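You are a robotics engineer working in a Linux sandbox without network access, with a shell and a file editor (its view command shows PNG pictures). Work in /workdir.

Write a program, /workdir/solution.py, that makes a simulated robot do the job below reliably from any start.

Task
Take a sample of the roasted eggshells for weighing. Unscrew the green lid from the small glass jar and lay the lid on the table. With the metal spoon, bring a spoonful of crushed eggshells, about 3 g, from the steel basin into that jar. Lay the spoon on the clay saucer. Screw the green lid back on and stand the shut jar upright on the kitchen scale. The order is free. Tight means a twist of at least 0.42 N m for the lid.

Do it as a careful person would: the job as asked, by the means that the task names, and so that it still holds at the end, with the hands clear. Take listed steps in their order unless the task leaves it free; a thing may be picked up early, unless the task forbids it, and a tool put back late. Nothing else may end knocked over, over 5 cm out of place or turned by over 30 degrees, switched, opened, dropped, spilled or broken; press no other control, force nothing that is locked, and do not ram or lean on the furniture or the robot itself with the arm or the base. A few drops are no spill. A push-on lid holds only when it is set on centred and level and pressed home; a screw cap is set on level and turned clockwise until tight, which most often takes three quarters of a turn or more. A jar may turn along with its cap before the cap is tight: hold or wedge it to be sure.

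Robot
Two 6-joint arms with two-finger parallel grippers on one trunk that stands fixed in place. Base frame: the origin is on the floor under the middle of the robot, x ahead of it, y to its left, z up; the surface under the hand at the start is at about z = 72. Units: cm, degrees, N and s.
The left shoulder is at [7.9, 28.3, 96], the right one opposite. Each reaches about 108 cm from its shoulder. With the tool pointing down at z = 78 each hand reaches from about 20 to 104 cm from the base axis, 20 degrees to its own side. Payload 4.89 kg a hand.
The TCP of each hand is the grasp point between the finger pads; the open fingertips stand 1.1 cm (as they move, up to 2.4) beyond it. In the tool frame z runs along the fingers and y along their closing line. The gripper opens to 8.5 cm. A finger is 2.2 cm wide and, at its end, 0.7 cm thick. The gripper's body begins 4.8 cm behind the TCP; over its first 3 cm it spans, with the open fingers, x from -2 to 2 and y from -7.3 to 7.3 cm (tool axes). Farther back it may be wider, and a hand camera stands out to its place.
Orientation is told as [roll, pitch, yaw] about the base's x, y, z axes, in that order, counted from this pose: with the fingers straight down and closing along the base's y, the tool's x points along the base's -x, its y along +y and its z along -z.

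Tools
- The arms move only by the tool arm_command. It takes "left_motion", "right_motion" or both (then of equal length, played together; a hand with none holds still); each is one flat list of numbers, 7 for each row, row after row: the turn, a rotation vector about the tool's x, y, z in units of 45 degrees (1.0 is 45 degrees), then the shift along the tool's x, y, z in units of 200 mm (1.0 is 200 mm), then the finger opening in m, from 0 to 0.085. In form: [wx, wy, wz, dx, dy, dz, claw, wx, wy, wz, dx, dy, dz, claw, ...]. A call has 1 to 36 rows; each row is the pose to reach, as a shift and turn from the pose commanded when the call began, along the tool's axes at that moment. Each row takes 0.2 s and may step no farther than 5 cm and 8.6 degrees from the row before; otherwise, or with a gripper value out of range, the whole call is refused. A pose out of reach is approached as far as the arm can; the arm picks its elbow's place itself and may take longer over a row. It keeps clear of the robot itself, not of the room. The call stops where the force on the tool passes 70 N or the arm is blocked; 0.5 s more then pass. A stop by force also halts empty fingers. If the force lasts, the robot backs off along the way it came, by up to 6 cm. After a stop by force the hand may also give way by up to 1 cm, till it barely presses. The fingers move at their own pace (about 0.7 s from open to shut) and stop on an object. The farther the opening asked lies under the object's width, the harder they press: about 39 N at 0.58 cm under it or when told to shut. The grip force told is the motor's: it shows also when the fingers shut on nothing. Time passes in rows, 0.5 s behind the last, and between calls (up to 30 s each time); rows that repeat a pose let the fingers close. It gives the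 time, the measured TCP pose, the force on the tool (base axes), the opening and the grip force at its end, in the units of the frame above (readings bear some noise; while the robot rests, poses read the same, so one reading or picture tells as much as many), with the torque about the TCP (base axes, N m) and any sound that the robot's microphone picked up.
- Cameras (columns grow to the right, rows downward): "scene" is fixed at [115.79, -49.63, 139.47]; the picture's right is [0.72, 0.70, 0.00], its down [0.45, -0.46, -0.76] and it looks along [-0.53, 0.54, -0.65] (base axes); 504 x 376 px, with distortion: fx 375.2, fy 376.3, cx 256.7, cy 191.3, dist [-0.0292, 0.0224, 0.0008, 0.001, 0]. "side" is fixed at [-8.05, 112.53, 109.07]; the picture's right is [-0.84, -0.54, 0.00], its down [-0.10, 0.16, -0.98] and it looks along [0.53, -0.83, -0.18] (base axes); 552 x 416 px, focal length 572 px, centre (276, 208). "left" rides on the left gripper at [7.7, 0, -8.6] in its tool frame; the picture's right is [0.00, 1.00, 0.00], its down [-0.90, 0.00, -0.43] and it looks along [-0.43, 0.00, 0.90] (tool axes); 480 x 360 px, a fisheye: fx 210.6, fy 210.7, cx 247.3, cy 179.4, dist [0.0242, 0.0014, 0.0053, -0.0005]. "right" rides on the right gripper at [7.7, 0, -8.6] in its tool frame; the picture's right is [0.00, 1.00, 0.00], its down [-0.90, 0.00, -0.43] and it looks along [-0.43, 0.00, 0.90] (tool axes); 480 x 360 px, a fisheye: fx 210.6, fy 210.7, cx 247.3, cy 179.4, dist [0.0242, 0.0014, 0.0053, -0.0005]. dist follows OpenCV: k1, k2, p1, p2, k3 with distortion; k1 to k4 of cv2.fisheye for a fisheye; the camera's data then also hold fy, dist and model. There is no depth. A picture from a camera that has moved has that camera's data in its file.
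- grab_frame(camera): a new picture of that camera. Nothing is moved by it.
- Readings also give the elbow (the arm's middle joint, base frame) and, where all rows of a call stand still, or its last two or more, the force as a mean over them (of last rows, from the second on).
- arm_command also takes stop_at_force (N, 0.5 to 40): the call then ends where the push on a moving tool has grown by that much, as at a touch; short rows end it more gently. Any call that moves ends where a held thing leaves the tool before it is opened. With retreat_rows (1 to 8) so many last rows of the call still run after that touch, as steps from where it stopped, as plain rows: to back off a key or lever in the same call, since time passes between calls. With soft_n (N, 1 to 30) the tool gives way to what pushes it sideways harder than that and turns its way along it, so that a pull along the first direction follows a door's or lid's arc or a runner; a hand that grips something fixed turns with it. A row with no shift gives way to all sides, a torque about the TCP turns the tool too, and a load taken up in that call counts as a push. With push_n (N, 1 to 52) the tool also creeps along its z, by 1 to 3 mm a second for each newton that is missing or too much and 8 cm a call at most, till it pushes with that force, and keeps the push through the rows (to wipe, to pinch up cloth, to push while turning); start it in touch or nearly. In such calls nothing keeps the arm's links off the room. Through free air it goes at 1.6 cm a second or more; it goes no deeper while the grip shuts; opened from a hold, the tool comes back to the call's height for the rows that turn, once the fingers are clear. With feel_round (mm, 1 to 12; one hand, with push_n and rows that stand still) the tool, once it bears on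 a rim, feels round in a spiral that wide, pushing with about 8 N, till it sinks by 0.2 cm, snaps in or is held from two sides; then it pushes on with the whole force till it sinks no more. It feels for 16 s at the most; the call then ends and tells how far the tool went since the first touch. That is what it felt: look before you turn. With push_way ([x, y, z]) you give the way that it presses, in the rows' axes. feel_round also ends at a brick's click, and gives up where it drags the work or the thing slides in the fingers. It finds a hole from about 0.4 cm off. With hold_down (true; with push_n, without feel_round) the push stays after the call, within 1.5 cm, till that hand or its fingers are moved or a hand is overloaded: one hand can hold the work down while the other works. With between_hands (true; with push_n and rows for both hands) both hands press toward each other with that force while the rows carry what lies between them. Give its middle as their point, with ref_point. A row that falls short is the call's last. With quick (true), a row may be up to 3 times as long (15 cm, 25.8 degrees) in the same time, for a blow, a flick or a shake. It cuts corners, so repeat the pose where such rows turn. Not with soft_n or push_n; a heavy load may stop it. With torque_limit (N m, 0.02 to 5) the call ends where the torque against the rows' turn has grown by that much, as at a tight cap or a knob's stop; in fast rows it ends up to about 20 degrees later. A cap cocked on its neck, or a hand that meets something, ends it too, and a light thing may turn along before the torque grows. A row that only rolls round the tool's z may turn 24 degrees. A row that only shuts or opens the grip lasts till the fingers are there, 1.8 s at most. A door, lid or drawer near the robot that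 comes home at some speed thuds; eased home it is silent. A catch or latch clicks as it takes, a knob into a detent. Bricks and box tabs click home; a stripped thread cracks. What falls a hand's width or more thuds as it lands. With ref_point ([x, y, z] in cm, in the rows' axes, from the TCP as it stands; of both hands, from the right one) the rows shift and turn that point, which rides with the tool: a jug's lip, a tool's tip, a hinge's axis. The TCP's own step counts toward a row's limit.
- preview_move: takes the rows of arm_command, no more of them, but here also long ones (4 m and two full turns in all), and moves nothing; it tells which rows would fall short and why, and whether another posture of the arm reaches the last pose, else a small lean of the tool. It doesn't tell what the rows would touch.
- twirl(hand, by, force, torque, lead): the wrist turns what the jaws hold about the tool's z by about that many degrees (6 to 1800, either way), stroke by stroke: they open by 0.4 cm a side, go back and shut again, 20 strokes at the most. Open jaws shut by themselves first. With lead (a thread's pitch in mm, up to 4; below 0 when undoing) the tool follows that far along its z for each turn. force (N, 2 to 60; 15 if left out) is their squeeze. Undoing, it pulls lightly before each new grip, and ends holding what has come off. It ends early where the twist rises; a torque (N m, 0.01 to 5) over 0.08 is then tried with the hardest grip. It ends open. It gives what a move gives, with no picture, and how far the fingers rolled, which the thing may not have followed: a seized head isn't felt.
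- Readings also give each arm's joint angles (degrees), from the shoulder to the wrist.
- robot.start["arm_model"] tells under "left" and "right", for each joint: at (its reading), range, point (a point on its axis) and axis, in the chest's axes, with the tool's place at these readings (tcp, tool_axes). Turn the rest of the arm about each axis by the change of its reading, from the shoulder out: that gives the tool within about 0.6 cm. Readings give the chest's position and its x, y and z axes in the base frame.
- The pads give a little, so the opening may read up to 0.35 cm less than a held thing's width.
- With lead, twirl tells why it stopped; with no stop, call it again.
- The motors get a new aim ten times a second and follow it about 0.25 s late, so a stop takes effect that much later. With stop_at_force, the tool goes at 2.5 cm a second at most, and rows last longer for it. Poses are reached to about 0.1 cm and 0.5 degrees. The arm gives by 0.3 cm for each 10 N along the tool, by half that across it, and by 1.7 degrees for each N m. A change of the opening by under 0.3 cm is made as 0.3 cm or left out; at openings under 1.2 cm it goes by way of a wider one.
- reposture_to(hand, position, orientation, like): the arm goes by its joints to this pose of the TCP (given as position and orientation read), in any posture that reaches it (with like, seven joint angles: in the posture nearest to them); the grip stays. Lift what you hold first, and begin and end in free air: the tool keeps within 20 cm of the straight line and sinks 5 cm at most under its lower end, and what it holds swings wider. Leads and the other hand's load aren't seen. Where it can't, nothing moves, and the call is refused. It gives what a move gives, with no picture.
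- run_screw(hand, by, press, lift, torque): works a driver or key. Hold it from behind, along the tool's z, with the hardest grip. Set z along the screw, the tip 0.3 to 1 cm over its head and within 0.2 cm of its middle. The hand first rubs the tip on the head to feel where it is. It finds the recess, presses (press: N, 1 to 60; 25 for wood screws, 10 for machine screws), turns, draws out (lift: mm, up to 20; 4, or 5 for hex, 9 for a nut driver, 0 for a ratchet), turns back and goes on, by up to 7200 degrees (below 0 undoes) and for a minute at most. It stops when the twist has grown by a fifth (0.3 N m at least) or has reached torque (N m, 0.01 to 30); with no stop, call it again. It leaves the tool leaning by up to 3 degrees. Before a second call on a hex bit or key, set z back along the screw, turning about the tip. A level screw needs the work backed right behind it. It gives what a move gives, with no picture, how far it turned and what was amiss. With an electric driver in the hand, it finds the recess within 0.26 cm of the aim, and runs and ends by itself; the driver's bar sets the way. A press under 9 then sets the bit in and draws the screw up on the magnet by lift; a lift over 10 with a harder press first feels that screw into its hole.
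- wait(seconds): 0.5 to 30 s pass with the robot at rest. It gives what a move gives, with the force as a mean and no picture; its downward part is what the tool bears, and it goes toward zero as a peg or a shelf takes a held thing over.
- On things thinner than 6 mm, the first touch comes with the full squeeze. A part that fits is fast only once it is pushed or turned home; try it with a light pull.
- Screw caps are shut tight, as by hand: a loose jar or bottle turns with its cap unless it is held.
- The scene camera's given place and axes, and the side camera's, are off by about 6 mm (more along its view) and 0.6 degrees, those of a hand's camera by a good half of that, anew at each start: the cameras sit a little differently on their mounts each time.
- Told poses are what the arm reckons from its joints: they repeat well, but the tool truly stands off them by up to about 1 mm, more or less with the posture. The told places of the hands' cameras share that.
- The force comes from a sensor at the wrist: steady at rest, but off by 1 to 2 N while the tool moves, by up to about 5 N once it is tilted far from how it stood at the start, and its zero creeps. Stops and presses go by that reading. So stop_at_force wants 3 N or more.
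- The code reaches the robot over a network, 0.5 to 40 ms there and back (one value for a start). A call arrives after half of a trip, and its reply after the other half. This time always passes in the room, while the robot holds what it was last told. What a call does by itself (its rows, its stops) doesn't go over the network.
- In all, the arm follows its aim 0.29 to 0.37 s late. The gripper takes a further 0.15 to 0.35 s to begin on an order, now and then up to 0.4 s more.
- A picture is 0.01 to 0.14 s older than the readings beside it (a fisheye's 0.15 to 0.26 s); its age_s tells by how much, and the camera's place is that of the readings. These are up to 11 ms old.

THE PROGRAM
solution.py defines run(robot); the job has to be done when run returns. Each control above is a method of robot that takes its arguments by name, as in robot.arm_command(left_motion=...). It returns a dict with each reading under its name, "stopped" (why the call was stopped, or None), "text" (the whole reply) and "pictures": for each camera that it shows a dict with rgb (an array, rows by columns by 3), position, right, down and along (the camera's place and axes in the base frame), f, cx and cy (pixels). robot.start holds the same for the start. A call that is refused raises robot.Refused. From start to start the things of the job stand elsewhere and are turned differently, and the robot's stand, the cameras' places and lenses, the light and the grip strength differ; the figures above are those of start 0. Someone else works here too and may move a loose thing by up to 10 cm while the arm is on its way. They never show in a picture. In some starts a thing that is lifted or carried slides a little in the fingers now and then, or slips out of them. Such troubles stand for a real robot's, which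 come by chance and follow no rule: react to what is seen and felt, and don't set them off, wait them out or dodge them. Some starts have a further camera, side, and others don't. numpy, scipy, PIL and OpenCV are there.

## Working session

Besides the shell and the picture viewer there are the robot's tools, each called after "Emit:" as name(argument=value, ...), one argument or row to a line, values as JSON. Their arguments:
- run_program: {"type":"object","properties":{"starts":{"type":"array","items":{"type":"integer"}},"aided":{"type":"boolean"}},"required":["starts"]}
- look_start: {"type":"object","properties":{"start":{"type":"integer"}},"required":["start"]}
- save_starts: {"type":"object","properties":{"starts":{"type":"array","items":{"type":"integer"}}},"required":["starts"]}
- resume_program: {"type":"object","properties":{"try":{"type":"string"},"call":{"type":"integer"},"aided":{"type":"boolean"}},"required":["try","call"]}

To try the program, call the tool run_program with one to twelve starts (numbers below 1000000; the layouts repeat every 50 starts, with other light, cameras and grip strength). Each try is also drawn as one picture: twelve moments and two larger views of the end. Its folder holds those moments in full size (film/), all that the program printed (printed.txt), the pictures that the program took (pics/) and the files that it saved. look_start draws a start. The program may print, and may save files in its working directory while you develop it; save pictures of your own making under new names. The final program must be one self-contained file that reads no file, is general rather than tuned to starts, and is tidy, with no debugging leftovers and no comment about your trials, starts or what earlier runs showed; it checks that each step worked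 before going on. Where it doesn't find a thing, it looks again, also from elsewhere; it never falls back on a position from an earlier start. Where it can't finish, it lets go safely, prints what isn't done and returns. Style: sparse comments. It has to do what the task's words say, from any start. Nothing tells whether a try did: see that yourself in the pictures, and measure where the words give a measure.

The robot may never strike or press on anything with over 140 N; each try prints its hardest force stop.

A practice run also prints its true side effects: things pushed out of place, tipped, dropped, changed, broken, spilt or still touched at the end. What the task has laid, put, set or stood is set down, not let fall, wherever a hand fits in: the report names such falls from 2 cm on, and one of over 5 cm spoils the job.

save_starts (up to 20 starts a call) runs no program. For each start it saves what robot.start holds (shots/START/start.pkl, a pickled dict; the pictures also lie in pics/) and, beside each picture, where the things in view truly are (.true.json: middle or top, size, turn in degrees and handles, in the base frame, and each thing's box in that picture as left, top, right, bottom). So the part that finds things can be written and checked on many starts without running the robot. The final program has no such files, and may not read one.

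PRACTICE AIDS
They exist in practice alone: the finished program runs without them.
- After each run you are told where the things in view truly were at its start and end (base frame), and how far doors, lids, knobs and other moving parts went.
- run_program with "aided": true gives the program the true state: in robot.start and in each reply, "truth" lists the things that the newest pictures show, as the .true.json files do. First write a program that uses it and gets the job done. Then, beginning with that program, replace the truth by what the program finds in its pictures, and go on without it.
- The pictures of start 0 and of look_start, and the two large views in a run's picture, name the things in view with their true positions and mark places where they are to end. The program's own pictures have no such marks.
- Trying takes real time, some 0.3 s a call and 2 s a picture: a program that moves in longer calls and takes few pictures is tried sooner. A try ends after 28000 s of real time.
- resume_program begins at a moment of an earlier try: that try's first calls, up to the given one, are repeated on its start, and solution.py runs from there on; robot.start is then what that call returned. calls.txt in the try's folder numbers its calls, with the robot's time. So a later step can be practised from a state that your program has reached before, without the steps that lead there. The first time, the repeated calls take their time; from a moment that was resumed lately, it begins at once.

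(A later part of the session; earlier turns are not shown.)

Emit:
run_program(
  starts=[4,11,17,25,31,38],
  aided=true,
)

```text
start 4: the program ran to its end; ended at 164 s after 118 calls; force stops 0; side effects: spilled 8 ml or g; tablespoon is still touched; something was spilt; picture: runs/009_start4/film.png
truly, at the start (base frame, cm): sample jar middle [48.3, 8.2, 77.4], turned 107.0 degrees; spoon middle [38.3, 30.5, 72.9], turned 67.0 degrees; steel basin middle [80.0, 30.0, 77.3], turned -90.0 degrees; plant saucer middle [46.1, -29.8, 73.4], turned 28.0 degrees; kitchen scale pan top [73.3, -26.5, 73.8], turned -88.0 degrees; kitchen scale tare button middle [63.1, -32.3, 73.9], slid to -0.0 (shut 0.0, open 0.2); blue canister cap middle [80.8, 7.6, 90.7], turned -87.0 degrees; lid middle [48.3, 8.2, 82.4], turned 107.0 degrees; kitchen scale middle [71.5, -26.5, 72.9], turned -88.0 degrees; funnel middle [92.1, 33.6, 84.3], turned -115.0 degrees; white bottle cap middle [83.1, 59.3, 109.9], turned -46.0 degrees; plastic canister middle [81.2, 0.0, 81.9], turned -87.0 degrees; big vinegar bottle middle [83.1, 59.3, 91.3], turned -46.0 degrees; hand scoop middle [71.5, -43.5, 74.1], turned -4.0 degrees
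truly, at the end (base frame, cm): sample jar middle [48.3, 8.2, 77.4], turned 107.0 degrees; spoon middle [46.9, 35.9, 80.7], turned 20.0 degrees; steel basin middle [80.0, 30.0, 77.3], turned -90.0 degrees; plant saucer middle [46.1, -29.8, 73.4], turned 28.0 degrees; kitchen scale pan top [73.3, -26.5, 73.8], turned -88.0 degrees; lid middle [48.3, 8.2, 82.4], turned 107.0 degrees; kitchen scale tare button middle [63.1, -32.3, 73.9], slid to -0.0 (shut 0.0, open 0.2); kitchen scale middle [71.5, -26.5, 72.9], turned -88.0 degrees; hand scoop middle [71.5, -43.5, 74.1], turned -4.0 degrees; measuring jug middle [70.0, -60.0, 79.2], turned -110.0 degrees
truly, parts that move: kitchen scale tare button slides from 0 (shut) to 2 (open) mm: -0 at the start, -0 to -0 on the way, -0 at the end
    TRUE {'name': 'spoon', 'centre': [38.3, 30.5, 72.9], 'yaw': 67.0, 'tilt': 0, 'foot_top_z': [72.0, 73.8], 'handles': [[37.3, 28.1, 72.8]]}
    TRUE {'name': 'spoon', 'centre': [38.3, 30.5, 72.9], 'yaw': 67.0, 'tilt': 0, 'foot_top_z': [72.0, 73.8], 'handles': [[37.3, 28.1, 72.8]]}
    TRUE {'name': 'spoon', 'centre': [38.3, 30.5, 72.9], 'yaw': 67.0, 'tilt': 0, 'foot_top_z': [72.0, 73.8], 'handles': [[37.3, 28.1, 72.8]]}
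    TRUE {'name': 'spoon', 'centre': [38.3, 30.5, 72.9], 'yaw': 67.0, 'tilt': 0, 'foot_top_z': [72.0, 73.8], 'handles': [[37.3, 28.1, 72.8]]}
table t 21.1 l [37.11, 27.71, 74.61] [-0.1, 30.2, -112.8] F [-1.3, 1.0, 0.6] T [-0.17, -0.13, -0.08] w 2.16 0.0 d [-0.02, -0.03, -0.0, 0.2, 0.2, -0.1]
     ["stopped in row 5 (left hand): the force on the tool changed by as much as was asked; the commanded pose now lies on the row's line, as far along as th"]
spoon grip t 23.2 l [37.12, 27.7, 74.78] [-0.1, 30.2, -112.8] F [-0.8, 0.9, -0.1] T [-0.15, -0.09, -0.06] w 0.97 29.2 d [-0.01, -0.04, 0.02, 0.2, 0.2, -0.1]
    TRUE {'name': 'spoon', 'centre': [38.3, 30.5, 72.9], 'yaw': 67.0, 'tilt': 0, 'foot_top_z': [72.0, 73.8], 'handles': [[37.3, 28.1, 72.8]]}
TIP [ 1.24884763e+01  7.85143270e-03 -1.58000000e+00]
    TRUE {'name': 'spoon', 'centre': [38.3, 30.6, 88.1], 'yaw': 67.0, 'tilt': 0, 'foot_top_z': [87.2, 89.1], 'handles': [[37.3, 28.1, 88.1]]}
    TRUE {'name': 'spoon', 'centre': [65.7, 21.8, 93.2], 'yaw': 30.0, 'tilt': 1, 'foot_top_z': [92.2, 94.1], 'handles': [[63.4, 20.5, 93.1]]}
    TRUE {'name': 'spoon', 'centre': [64.8, 26.0, 93.1], 'yaw': 30.0, 'tilt': 1, 'foot_top_z': [92.2, 94.1], 'handles': [[62.6, 24.7, 93.1]]}
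    TRUE {'name': 'spoon', 'centre': [68.7, 18.4, 91.5], 'yaw': 31.0, 'tilt': 8, 'foot_top_z': [89.3, 93.7], 'handles': [[66.5, 17.0, 91.1]]}
    TRUE {'name': 'spoon', 'centre': [61.6, 18.7, 91.9], 'yaw': 30.0, 'tilt': 22, 'foot_top_z': [87.4, 96.3], 'handles': [[59.5, 17.5, 90.9]]}
    TRUE {'name': 'spoon', 'centre': [62.3, 21.4, 92.6], 'yaw': 30.0, 'tilt': 22, 'foot_top_z': [88.3, 97.0], 'handles': [[60.2, 20.1, 91.7]]}
    TRUE {'name': 'spoon', 'centre': [67.2, 13.1, 92.4], 'yaw': 30.0, 'tilt': 22, 'foot_top_z': [88.0, 96.7], 'handles': [[65.1, 11.8, 91.4]]}

start 11: the program ran to its end; ended at 165 s after 118 calls; force stops 0; side effects: spoon was let fall 2 cm into its place; picture: runs/009_start11/film.png
truly, at the start (base frame, cm): sample jar middle [56.4, -8.0, 77.4], turned -138.0 degrees; spoon middle [37.8, 31.0, 72.9], turned 139.0 degrees; steel basin middle [80.0, 25.0, 77.3], turned -90.0 degrees; plant saucer middle [37.5, -12.9, 73.4], turned -23.0 degrees; kitchen scale pan top [73.3, -31.5, 73.8], turned -88.0 degrees; lid middle [56.4, -8.0, 82.4], turned -138.0 degrees; blue canister cap middle [80.8, 2.6, 90.7], turned -87.0 degrees; kitchen scale tare button middle [63.1, -37.3, 73.9], slid to -0.0 (shut 0.0, open 0.2); kitchen scale middle [71.5, -31.5, 72.9], turned -88.0 degrees; funnel middle [92.1, 28.6, 84.3], turned -115.0 degrees; plastic canister middle [81.2, -5.0, 81.9], turned -87.0 degrees; white bottle cap middle [83.1, 54.3, 109.9], turned -46.0 degrees; hand scoop middle [71.5, -48.5, 74.1], turned -4.0 degrees
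truly, at the end (base frame, cm): sample jar middle [56.4, -8.0, 77.4], turned -138.0 degrees; spoon middle [38.4, 30.5, 72.9], turned 140.0 degrees; steel basin middle [80.0, 25.0, 77.3], turned -90.0 degrees; plant saucer middle [37.5, -12.9, 73.4], turned -23.0 degrees; kitchen scale pan top [73.3, -31.5, 73.8], turned -88.0 degrees; lid middle [56.4, -8.0, 82.4], turned -138.0 degrees; kitchen scale tare button middle [63.1, -37.3, 73.9], slid to -0.0 (shut 0.0, open 0.2); kitchen scale middle [71.5, -31.5, 72.9], turned -88.0 degrees; hand scoop middle [71.5, -48.5, 74.1], turned -4.0 degrees; plastic canister middle [81.2, -5.0, 81.9], turned -87.0 degrees
truly, parts that move: kitchen scale tare button slides from 0 (shut) to 2 (open) mm: -0 at the start, -0 to -0 on the way, -0 at the end
    TRUE {'name': 'spoon', 'centre': [37.8, 31.0, 72.9], 'yaw': 139.0, 'tilt': 0, 'foot_top_z': [72.0, 73.8], 'handles': [[39.8, 29.3, 72.8]]}
    TRUE {'name': 'spoon', 'centre': [37.8, 31.0, 72.9], 'yaw': 139.0, 'tilt': 0, 'foot_top_z': [72.0, 73.8], 'handles': [[39.8, 29.3, 72.8]]}
    TRUE {'name': 'spoon', 'centre': [37.8, 31.0, 72.9], 'yaw': 139.0, 'tilt': 0, 'foot_top_z': [72.0, 73.8], 'handles': [[39.8, 29.3, 72.8]]}
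    TRUE {'name': 'spoon', 'centre': [37.8, 31.0, 72.9], 'yaw': 139.0, 'tilt': 0, 'foot_top_z': [72.0, 73.8], 'handles': [[39.8, 29.3, 72.8]]}
table t 19.6 l [40.07, 29.02, 74.61] [0.0, 30.0, -41.0] F [0.4, -0.9, 2.7] T [0.04, 0.0, -0.02] w 2.2 0.1 d [0.01, -0.01, -0.0, 0.0, 0.0, 0.0]
     ["stopped in row 5 (left hand): the force on the tool changed by as much as was asked; the commanded pose now lies on the row's line, as far along as th"]
spoon grip t 21.9 l [40.06, 29.01, 74.7] [0.0, 30.0, -41.0] F [1.3, -0.5, 1.6] T [0.0, 0.07, 0.04] w 0.96 29.9 d [-0.0, -0.02, -0.06, 0.0, 0.0, 0.0]
    TRUE {'name': 'spoon', 'centre': [37.8, 31.0, 72.9], 'yaw': 139.0, 'tilt': 0, 'foot_top_z': [72.0, 73.8], 'handles': [[39.8, 29.2, 72.9]]}
TIP [12.46120112 -0.01917866 -1.5       ]
    TRUE {'name': 'spoon', 'centre': [38.4, 30.5, 72.9], 'yaw': 140.0, 'tilt': 0, 'foot_top_z': [72.0, 73.8], 'handles': [[40.5, 28.8, 72.8]]}
    TRUE {'name': 'spoon', 'centre': [38.4, 30.5, 72.9], 'yaw': 140.0, 'tilt': 0, 'foot_top_z': [72.0, 73.8], 'handles': [[40.5, 28.8, 72.8]]}
    TRUE {'name': 'spoon', 'centre': [38.4, 30.5, 72.9], 'yaw': 140.0, 'tilt': 0, 'foot_top_z': [72.0, 73.8], 'handles': [[40.5, 28.8, 72.8]]}
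    TRUE {'name': 'spoon', 'centre': [38.4, 30.5, 72.9], 'yaw': 140.0, 'tilt': 0, 'foot_top_z': [72.0, 73.8], 'handles': [[40.5, 28.8, 72.8]]}
    TRUE {'name': 'spoon', 'centre': [38.4, 30.5, 72.9], 'yaw': 140.0, 'tilt': 0, 'foot_top_z': [72.0, 73.8], 'handles': [[40.5, 28.8, 72.8]]}
    TRUE {'name': 'spoon', 'centre': [38.4, 30.5, 72.9], 'yaw': 140.0, 'tilt': 0, 'foot_top_z': [72.0, 73.8], 'handles': [[40.5, 28.8, 72.8]]}
    TRUE {'name': 'spoon', 'centre': [38.4, 30.5, 72.9], 'yaw': 140.0, 'tilt': 0, 'foot_top_z': [72.0, 73.8], 'handles': [[40.5, 28.8, 72.8]]}

start 17: the program crashed; ended at 76 s after 62 calls; force stops 0; side effects: spilled 4 ml or g; tablespoon was dropped, not set down; something was spilt; spoon was let fall 8 cm into its place; picture: runs/009_start17/film.png
truly, at the start (base frame, cm): sample jar middle [59.6, -2.5, 77.4], turned 97.0 degrees; spoon middle [43.1, 38.1, 72.9], turned 149.0 degrees; steel basin middle [80.0, 35.0, 77.3], turned -90.0 degrees; plant saucer middle [43.3, -41.0, 73.4], turned 41.0 degrees; kitchen scale pan top [73.3, -21.5, 73.8], turned -88.0 degrees; blue canister cap middle [80.8, 12.6, 90.7], turned -87.0 degrees; lid middle [59.6, -2.5, 82.4], turned 97.0 degrees; funnel middle [92.1, 38.6, 84.3], turned -115.0 degrees; plastic canister middle [81.2, 5.0, 81.9], turned -87.0 degrees; kitchen scale tare button middle [63.1, -27.3, 73.9], slid to -0.0 (shut 0.0, open 0.2); kitchen scale middle [71.5, -21.5, 72.9], turned -88.0 degrees; hand scoop middle [71.5, -38.5, 74.1], turned -4.0 degrees; lid middle [96.5, -25.0, 88.4], turned -105.0 degrees; big vinegar bottle middle [83.1, 64.3, 91.3], turned -46.0 degrees; small batch jar middle [96.5, -25.0, 80.4], turned -105.0 degrees; measuring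 jug middle [70.0, -55.0, 79.2], turned -110.0 degrees
truly, at the end (base frame, cm): sample jar middle [59.6, -2.5, 77.4], turned 97.0 degrees; spoon middle [63.2, 17.9, 73.0], turned 8.0 degrees; steel basin middle [80.0, 35.0, 77.3], turned -90.0 degrees; plant saucer middle [43.3, -41.0, 73.4], turned 41.0 degrees; kitchen scale pan top [73.3, -21.5, 73.8], turned -88.0 degrees; blue canister cap middle [80.8, 12.6, 90.7], turned -87.0 degrees; lid middle [59.6, -2.5, 82.4], turned 97.0 degrees; plastic canister middle [81.2, 5.0, 81.9], turned -87.0 degrees; kitchen scale tare button middle [63.1, -27.3, 73.9], slid to -0.0 (shut 0.0, open 0.2); funnel middle [91.6, 38.5, 83.8], turned -104.0 degrees; hand scoop middle [71.5, -38.5, 74.1], turned -4.0 degrees; kitchen scale middle [71.5, -21.5, 72.9], turned -88.0 degrees; measuring jug middle [70.0, -55.0, 79.2], turned -110.0 degrees
truly, parts that move: kitchen scale tare button slides from 0 (shut) to 2 (open) mm: -0 at the start, -0 to -0 on the way, -0 at the end
e': [43.1, 38.1, 72.9], 'yaw': 149.0, 'tilt': 0, 'foot_top_z': [72.0, 73.8], 'handles': [[45.4, 36.7, 72.8]]}
    TRUE {'name': 'spoon', 'centre': [43.1, 38.1, 72.9], 'yaw': 149.0, 'tilt': 0, 'foot_top_z': [72.0, 73.8], 'handles': [[45.4, 36.7, 72.8]]}
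table t 18.9 l [45.66, 36.54, 74.64] [-0.2, 29.8, -30.9] F [0.1, 0.6, 2.2] T [-0.12, -0.05, 0.04] w 2.25 0.1 d [-0.01, -0.01, -0.0, 0.1, -0.2, -0.2]
     ["stopped in row 5 (left hand): the force on the tool changed by as much as was asked; the commanded pose now lies on the row's line, as far along as th"]
spoon grip t 21.1 l [45.66, 36.54, 74.73] [-0.2, 29.8, -30.9] F [0.4, 0.9, 1.0] T [-0.13, 0.0, 0.05] w 0.95 36.0 d [-0.01, -0.01, -0.06, 0.1, -0.2, -0.2]
    TRUE {'name': 'spoon', 'centre': [43.1, 38.1, 72.9], 'yaw': 149.0, 'tilt': 0, 'foot_top_z': [72.0, 73.8], 'handles': [[45.4, 36.7, 72.9]]}
TIP [12.44780769 -0.01868352 -1.53      ]
    TRUE {'name': 'spoon', 'centre': [43.1, 38.0, 88.1], 'yaw': 149.0, 'tilt': 0, 'foot_top_z': [87.2, 89.0], 'handles': [[45.3, 36.7, 88.1]]}
    TRUE {'name': 'spoon', 'centre': [65.6, 26.8, 93.1], 'yaw': 30.0, 'tilt': 3, 'foot_top_z': [92.0, 94.2], 'handles': [[63.3, 25.4, 93.1]]}
    TRUE {'name': 'spoon', 'centre': [64.7, 30.9, 93.1], 'yaw': 30.0, 'tilt': 3, 'foot_top_z': [91.9, 94.3], 'handles': [[62.4, 29.6, 93.1]]}
    TRUE {'name': 'spoon', 'centre': [65.1, 18.2, 81.7], 'yaw': 19.0, 'tilt': 82, 'foot_top_z': [76.2, 87.2], 'handles': [[62.8, 17.4, 82.7]]}
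Traceback (most recent call last):
  File "solution.py", line 127, in run
    sweep([(top,0),(at(p,88),0)],step=2.5); g.look('left',f'c{n}')
    ~~~~~^^^^^^^^^^^^^^^^^^^^^^^^^^^^^^^^^
  File "solution.py", line 114, in sweep
    return L.follow([pose(q[:3],q[3],q[4]) for q in path], **kw)
           ~~~~~~~~^^^^^^^^^^^^^^^^^^^^^^^^^^^^^^^^^^^^^^^^^^^^^
  File "solution.py", line 37, in follow
    r = s.rig.call('arm_command', **{s.name+'_motion': [float(x) for x in rows]}, **kw)
  File "solution.py", line 63, in call
    r = getattr(s.robot, name)(**kw)
Refused: row 1 steps farther than a row can; nothing moved

start 25: the program ran to its end; ended at 152 s after 118 calls; force stops 0; side effects: tablespoon is still touched; something was spilt; picture: runs/009_start25/film.png
truly, at the start (base frame, cm): sample jar middle [37.0, -4.8, 77.4], turned 137.0 degrees; spoon middle [37.6, 37.1, 72.9], turned -142.0 degrees; steel basin middle [80.0, 30.0, 77.3], turned -90.0 degrees; plant saucer middle [56.2, -6.4, 73.4], turned -160.0 degrees; kitchen scale pan top [73.3, -26.5, 73.8], turned -88.0 degrees; funnel middle [92.1, 33.6, 84.3], turned -115.0 degrees; kitchen scale tare button middle [63.1, -32.3, 73.9], slid to -0.0 (shut 0.0, open 0.2); white bottle cap middle [83.1, 59.3, 109.9], turned -46.0 degrees; lid middle [37.0, -4.8, 82.4], turned 137.0 degrees; blue canister cap middle [80.8, 7.6, 90.7], turned -87.0 degrees; big vinegar bottle middle [83.1, 59.3, 91.3], turned -46.0 degrees; kitchen scale middle [71.5, -26.5, 72.9], turned -88.0 degrees; plastic canister middle [81.2, 0.0, 81.9], turned -87.0 degrees; hand scoop middle [71.5, -43.5, 74.1], turned -4.0 degrees; lid middle [96.5, -30.0, 88.4], turned -105.0 degrees
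truly, at the end (base frame, cm): sample jar middle [32.9, -10.6, 77.4], turned 138.0 degrees; spoon middle [72.3, 11.9, 94.2], turned 30.0 degrees; steel basin middle [80.0, 30.0, 77.3], turned -90.0 degrees; plant saucer middle [56.2, -6.4, 73.4], turned -160.0 degrees; kitchen scale pan top [73.3, -26.5, 73.8], turned -88.0 degrees; blue canister cap middle [80.8, 7.6, 90.7], turned -87.0 degrees; plastic canister middle [81.2, 0.0, 81.9], turned -87.0 degrees; kitchen scale tare button middle [63.1, -32.3, 73.9], slid to -0.0 (shut 0.0, open 0.2); funnel middle [91.7, 33.5, 83.9], turned -107.0 degrees; lid middle [32.9, -10.6, 82.4], turned 138.0 degrees; kitchen scale middle [71.5, -26.5, 72.9], turned -88.0 degrees; hand scoop middle [71.5, -43.5, 74.1], turned -4.0 degrees; measuring jug middle [70.0, -60.0, 79.2], turned -110.0 degrees
truly, parts that move: kitchen scale tare button slides from 0 (shut) to 2 (open) mm: -0 at the start, -0 to -0 on the way, -0 at the end
    TRUE {'name': 'spoon', 'centre': [37.6, 37.1, 72.9], 'yaw': -142.0, 'tilt': 0, 'foot_top_z': [72.0, 73.8], 'handles': [[39.7, 38.7, 72.8]]}
    TRUE {'name': 'spoon', 'centre': [37.6, 37.1, 72.9], 'yaw': -142.0, 'tilt': 0, 'foot_top_z': [72.0, 73.8], 'handles': [[39.7, 38.7, 72.8]]}
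    TRUE {'name': 'spoon', 'centre': [42.5, 32.6, 72.9], 'yaw': -145.0, 'tilt': 17, 'foot_top_z': [71.4, 74.4], 'handles': [[44.6, 34.2, 72.9]]}
    TRUE {'name': 'spoon', 'centre': [42.5, 32.6, 72.9], 'yaw': -145.0, 'tilt': 17, 'foot_top_z': [71.4, 74.4], 'handles': [[44.6, 34.2, 72.9]]}
table t 18.8 l [44.92, 34.31, 74.61] [0.0, 30.1, 35.1] F [0.0, -0.3, 1.4] T [0.09, -0.03, -0.06] w 2.16 0.0 d [-0.04, -0.01, -0.0, 0.1, 0.1, 0.0]
     ["stopped in row 5 (left hand): the force on the tool changed by as much as was asked; the commanded pose now lies on the row's line, as far along as th"]
spoon grip t 21.1 l [44.9, 34.3, 74.71] [0.0, 30.1, 35.1] F [0.0, -0.8, -0.2] T [0.15, -0.01, -0.09] w 0.92 30.8 d [-0.06, -0.02, -0.05, 0.1, 0.1, 0.0]
    TRUE {'name': 'spoon', 'centre': [42.6, 32.5, 72.9], 'yaw': -142.0, 'tilt': 17, 'foot_top_z': [71.4, 74.4], 'handles': [[44.6, 34.1, 72.9]]}
TIP [ 1.23706154e+01  2.39796324e-03 -1.51000000e+00]
    TRUE {'name': 'spoon', 'centre': [42.5, 32.5, 88.2], 'yaw': -142.0, 'tilt': 17, 'foot_top_z': [86.7, 89.7], 'handles': [[44.6, 34.1, 88.2]]}
    TRUE {'name': 'spoon', 'centre': [65.7, 21.9, 93.2], 'yaw': 34.0, 'tilt': 25, 'foot_top_z': [91.4, 94.9], 'handles': [[63.5, 20.5, 93.1]]}
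    TRUE {'name': 'spoon', 'centre': [64.7, 26.3, 93.0], 'yaw': 40.0, 'tilt': 91, 'foot_top_z': [90.8, 95.1], 'handles': [[62.6, 24.6, 92.9]]}
    TRUE {'name': 'spoon', 'centre': [68.7, 19.3, 92.7], 'yaw': 40.0, 'tilt': 92, 'foot_top_z': [89.9, 95.5], 'handles': [[66.7, 17.7, 92.9]]}
    TRUE {'name': 'spoon', 'centre': [61.6, 19.9, 93.6], 'yaw': 41.0, 'tilt': 89, 'foot_top_z': [88.9, 98.4], 'handles': [[59.7, 18.3, 92.8]]}
    TRUE {'name': 'spoon', 'centre': [58.3, 20.1, 90.4], 'yaw': 46.0, 'tilt': 84, 'foot_top_z': [81.6, 99.3], 'handles': [[57.2, 19.0, 88.3]]}
    TRUE {'name': 'spoon', 'centre': [60.8, 8.1, 92.0], 'yaw': 77.0, 'tilt': 82, 'foot_top_z': [82.3, 101.7], 'handles': [[60.6, 7.6, 89.4]]}

start 31: the program crashed; ended at 45 s after 42 calls; force stops 1, the hardest at 70 N; side effects: none; picture: runs/009_start31/film.png
truly, at the start (base frame, cm): sample jar middle [57.3, -4.7, 77.4], turned -13.0 degrees; spoon middle [40.0, 41.4, 72.9], turned 7.0 degrees; steel basin middle [80.0, 30.0, 77.3], turned -90.0 degrees; plant saucer middle [37.4, -24.5, 73.4], turned -8.0 degrees; kitchen scale pan top [73.3, -26.5, 73.8], turned -88.0 degrees; blue canister cap middle [80.8, 7.6, 90.7], turned -87.0 degrees; lid middle [57.3, -4.7, 82.4], turned -13.0 degrees; kitchen scale tare button middle [63.1, -32.3, 73.9], slid to -0.0 (shut 0.0, open 0.2); kitchen scale middle [71.5, -26.5, 72.9], turned -88.0 degrees; funnel middle [92.1, 33.6, 84.3], turned -115.0 degrees; hand scoop middle [71.5, -43.5, 74.1], turned -4.0 degrees; plastic canister middle [81.2, 0.0, 81.9], turned -87.0 degrees; white bottle cap middle [83.1, 59.3, 109.9], turned -46.0 degrees; lid middle [96.5, -30.0, 88.4], turned -105.0 degrees; big vinegar bottle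 middle [83.1, 59.3, 91.3], turned -46.0 degrees; measuring jug middle [70.0, -60.0, 79.2], turned -110.0 degrees
truly, at the end (base frame, cm): sample jar middle [57.3, -4.7, 77.4], turned -13.0 degrees; spoon middle [40.0, 41.4, 72.9], turned 7.0 degrees; steel basin middle [80.0, 30.0, 77.3], turned -90.0 degrees; plant saucer middle [37.4, -24.5, 73.4], turned -8.0 degrees; kitchen scale pan top [73.3, -26.5, 73.8], turned -88.0 degrees; white bottle cap middle [83.2, 59.3, 109.8], turned -47.0 degrees; big vinegar bottle middle [83.2, 59.3, 91.2], turned -47.0 degrees; kitchen scale tare button middle [63.1, -32.3, 73.9], slid to -0.0 (shut 0.0, open 0.2); lid middle [57.3, -4.7, 82.4], turned -13.0 degrees; kitchen scale middle [71.5, -26.5, 72.9], turned -88.0 degrees; hand scoop middle [71.5, -43.5, 74.1], turned -4.0 degrees; funnel middle [92.1, 33.6, 84.3], turned -115.0 degrees; orange beaker middle [71.0, 80.0, 77.8], turned -90.0 degrees; measuring jug middle [70.0, -60.0, 79.2], turned -110.0 degrees
truly, parts that move: kitchen scale tare button slides from 0 (shut) to 2 (open) mm: -0 at the start, -0 to -0 on the way, -0 at the end
on', 'centre': [40.0, 41.4, 72.9], 'yaw': 7.0, 'tilt': 0, 'foot_top_z': [72.0, 73.8], 'handles': [[37.4, 41.0, 72.8]]}
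    TRUE {'name': 'spoon', 'centre': [40.0, 41.4, 72.9], 'yaw': 7.0, 'tilt': 0, 'foot_top_z': [72.0, 73.8], 'handles': [[37.4, 41.0, 72.8]]}
    TRUE {'name': 'spoon', 'centre': [40.0, 41.4, 72.9], 'yaw': 7.0, 'tilt': 0, 'foot_top_z': [72.0, 73.8], 'handles': [[37.4, 41.0, 72.8]]}
    TRUE {'name': 'spoon', 'centre': [40.0, 41.4, 72.9], 'yaw': 7.0, 'tilt': 0, 'foot_top_z': [72.0, 73.8], 'handles': [[37.4, 41.0, 72.8]]}
table t 20.0 l [37.87, 39.88, 86.61] [0.1, 20.6, -155.2] F [-0.5, 2.7, -0.9] T [-0.35, -0.14, -0.14] w 2.21 0.1 d [0.85, -1.15, 12.61, 17.8, -9.4, 0.1]
     ["left hand out of reach, approached as far as the arm can: row 2 (row 2: the arm would meet the robot's body; short by 0.6 cm and 0.0 degrees)"]
spoon grip t 22.2 l [37.86, 39.86, 86.7] [0.1, 20.6, -155.2] F [-0.6, 2.6, -0.6] T [-0.33, -0.13, -0.13] w 0.0 23.8 d [0.84, -1.17, 12.55, 17.8, -9.4, 0.1]
    TRUE {'name': 'spoon', 'centre': [40.0, 41.4, 72.9], 'yaw': 7.0, 'tilt': 0, 'foot_top_z': [72.0, 73.8], 'handles': [[37.4, 41.0, 72.8]]}
TIP [ 11.76172755   1.26772068 -13.5       ]
    TRUE {'name': 'spoon', 'centre': [40.0, 41.4, 72.9], 'yaw': 7.0, 'tilt': 0, 'foot_top_z': [72.0, 73.8], 'handles': [[37.4, 41.0, 72.8]]}
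    TRUE {'name': 'spoon', 'centre': [40.0, 41.4, 72.9], 'yaw': 7.0, 'tilt': 0, 'foot_top_z': [72.0, 73.8], 'handles': [[37.4, 41.0, 72.8]]}
Traceback (most recent call last):
  File "solution.py", line 132, in run
    sweep([(at(p+V(0,4,0),84),90),cur],step=2,turn=7.5)
    ~~~~~^^^^^^^^^^^^^^^^^^^^^^^^^^^^^^^^^^^^^^^^^^^^^^
  File "solution.py", line 114, in sweep
    return L.follow([pose(q[:3],q[3],q[4]) for q in path], **kw)
           ~~~~~~~~^^^^^^^^^^^^^^^^^^^^^^^^^^^^^^^^^^^^^^^^^^^^^
  File "solution.py", line 37, in follow
    r = s.rig.call('arm_command', **{s.name+'_motion': [float(x) for x in rows]}, **kw)
  File "solution.py", line 63, in call
    r = getattr(s.robot, name)(**kw)
Refused: row 1 steps farther than a row can; nothing moved

start 38: the program ran to its end; ended at 164 s after 118 calls; force stops 0; side effects: spilled 7 ml or g; tablespoon is still touched; something was spilt; picture: runs/009_start38/film.png
truly, at the start (base frame, cm): sample jar middle [46.5, 11.1, 77.4], turned 124.0 degrees; spoon middle [39.8, 26.2, 72.9], turned 42.0 degrees; steel basin middle [80.0, 30.0, 77.3], turned -90.0 degrees; plant saucer middle [36.4, -35.3, 73.4], turned 10.0 degrees; kitchen scale pan top [73.3, -26.5, 73.8], turned -88.0 degrees; kitchen scale tare button middle [63.1, -32.3, 73.9], slid to -0.0 (shut 0.0, open 0.2); funnel middle [92.1, 33.6, 84.3], turned -115.0 degrees; blue canister cap middle [80.8, 7.6, 90.7], turned -87.0 degrees; lid middle [46.5, 11.1, 82.4], turned 124.0 degrees; kitchen scale middle [71.5, -26.5, 72.9], turned -88.0 degrees; big vinegar bottle middle [83.1, 59.3, 91.3], turned -46.0 degrees; plastic canister middle [81.2, 0.0, 81.9], turned -87.0 degrees; white bottle cap middle [83.1, 59.3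, 109.9], turned -46.0 degrees; hand scoop middle [71.5, -43.5, 74.1], turned -4.0 degrees; lid middle [96.5, -30.0, 88.4], turned -105.0 degrees
truly, at the end (base frame, cm): sample jar middle [46.5, 11.1, 77.4], turned 124.0 degrees; spoon middle [47.0, 36.0, 80.7], turned 20.0 degrees; steel basin middle [80.0, 30.0, 77.3], turned -90.0 degrees; plant saucer middle [36.4, -35.3, 73.4], turned 10.0 degrees; kitchen scale pan top [73.3, -26.5, 73.8], turned -88.0 degrees; lid middle [46.5, 11.1, 82.4], turned 124.0 degrees; kitchen scale tare button middle [63.1, -32.3, 73.9], slid to -0.0 (shut 0.0, open 0.2); kitchen scale middle [71.5, -26.5, 72.9], turned -88.0 degrees; hand scoop middle [71.5, -43.5, 74.1], turned -4.0 degrees; measuring jug middle [70.0, -60.0, 79.2], turned -110.0 degrees
truly, parts that move: kitchen scale tare button slides from 0 (shut) to 2 (open) mm: -0 at the start, -0 to -0 on the way, -0 at the end
    TRUE {'name': 'spoon', 'centre': [39.8, 26.2, 72.9], 'yaw': 42.0, 'tilt': 0, 'foot_top_z': [72.0, 73.8], 'handles': [[37.8, 24.4, 72.8]]}
    TRUE {'name': 'spoon', 'centre': [39.8, 26.2, 72.9], 'yaw': 42.0, 'tilt': 0, 'foot_top_z': [72.0, 73.8], 'handles': [[37.8, 24.4, 72.8]]}
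    TRUE {'name': 'spoon', 'centre': [39.8, 26.2, 72.9], 'yaw': 42.0, 'tilt': 0, 'foot_top_z': [72.0, 73.8], 'handles': [[37.8, 24.4, 72.8]]}
    TRUE {'name': 'spoon', 'centre': [39.8, 26.2, 72.9], 'yaw': 42.0, 'tilt': 0, 'foot_top_z': [72.0, 73.8], 'handles': [[37.8, 24.4, 72.8]]}
table t 21.4 l [37.52, 24.19, 74.62] [0.0, 30.0, -138.2] F [-0.7, -0.6, 1.2] T [0.06, -0.08, -0.02] w 2.23 0.4 d [-0.05, -0.0, 0.0, -0.2, 0.0, 0.0]
     ["stopped in row 5 (left hand): the force on the tool changed by as much as was asked; the commanded pose now lies on the row's line, as far along as th"]
spoon grip t 23.8 l [37.52, 24.2, 74.75] [0.1, 30.0, -138.2] F [-0.5, -0.6, 0.4] T [0.06, -0.04, 0.0] w 0.97 39.9 d [-0.05, 0.01, -0.02, -0.2, 0.0, 0.1]
    TRUE {'name': 'spoon', 'centre': [39.8, 26.2, 72.9], 'yaw': 42.0, 'tilt': 1, 'foot_top_z': [72.0, 73.8], 'handles': [[37.8, 24.5, 72.8]]}
TIP [12.48263141 -0.03932813 -1.55      ]
    TRUE {'name': 'spoon', 'centre': [39.8, 26.3, 88.2], 'yaw': 42.0, 'tilt': 1, 'foot_top_z': [87.3, 89.1], 'handles': [[37.8, 24.5, 88.2]]}
    TRUE {'name': 'spoon', 'centre': [65.7, 21.9, 93.2], 'yaw': 30.0, 'tilt': 1, 'foot_top_z': [92.3, 94.2], 'handles': [[63.5, 20.5, 93.2]]}
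    TRUE {'name': 'spoon', 'centre': [64.8, 26.0, 93.2], 'yaw': 30.0, 'tilt': 1, 'foot_top_z': [92.2, 94.1], 'handles': [[62.5, 24.7, 93.2]]}
    TRUE {'name': 'spoon', 'centre': [68.7, 18.4, 91.5], 'yaw': 31.0, 'tilt': 9, 'foot_top_z': [89.2, 93.8], 'handles': [[66.5, 17.1, 91.1]]}
    TRUE {'name': 'spoon', 'centre': [61.6, 18.9, 91.8], 'yaw': 31.0, 'tilt': 21, 'foot_top_z': [87.5, 96.2], 'handles': [[59.5, 17.6, 90.9]]}
    TRUE {'name': 'spoon', 'centre': [62.4, 21.4, 92.6], 'yaw': 31.0, 'tilt': 21, 'foot_top_z': [88.3, 96.9], 'handles': [[60.3, 20.2, 91.6]]}
    TRUE {'name': 'spoon', 'centre': [67.3, 13.0, 92.4], 'yaw': 31.0, 'tilt': 21, 'foot_top_z': [88.1, 96.6], 'handles': [[65.2, 11.8, 91.4]]}
```

```bash
cd /workdir; ls; ls dev; ls runs; ls runs/009_start4 | head -100
```

```text
dev
pics
runs
shots
solution.py
start0
cam.py
common.py
e1.py
e2.py
e3.py
e4.py
e5.py
e6.py
e7.py
fing.py
fing2.py
heap.py
lay.py
lib0.py
lib1.py
m.png
m2.png
m_left0.png
m_right0.png
m_scene0.png
m_scene1.png
m_side0.png
mont.py
spgeo.py
003_start28
004_start28
005_start3
006_start3
007_start2
007_start51
007_start64
007_start70
007_start75
007_start84
008_start3
009_start11
009_start17
009_start25
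009_start31
009_start38
009_start4
a0.pkl
a1.pkl
a2.pkl
a3.pkl
a4.pkl
a5.pkl
b0.pkl
b1.pkl
b2.pkl
b3.pkl
b4.pkl
b5.pkl
c0.pkl
c1.pkl
c2.pkl
c3.pkl
c4.pkl
c5.pkl
calls.txt
d0.pkl
d1.pkl
d2.pkl
d3.pkl
d4.pkl
d5.pkl
e0.pkl
e1.pkl
e2.pkl
e3.pkl
e4.pkl
e5.pkl
empty.pkl
f0.pkl
f1.pkl
f2.pkl
f3.pkl
f4.pkl
f5.pkl
film
film.png
l1.pkl
l2.pkl
pics
printed.txt
r1.pkl
r2.pkl
solution.py
sp78.pkl
sp79.pkl
sp88.pkl
sp_grip.pkl
sp_held.pkl
table0.pkl
table1.pkl
table2.pkl
```

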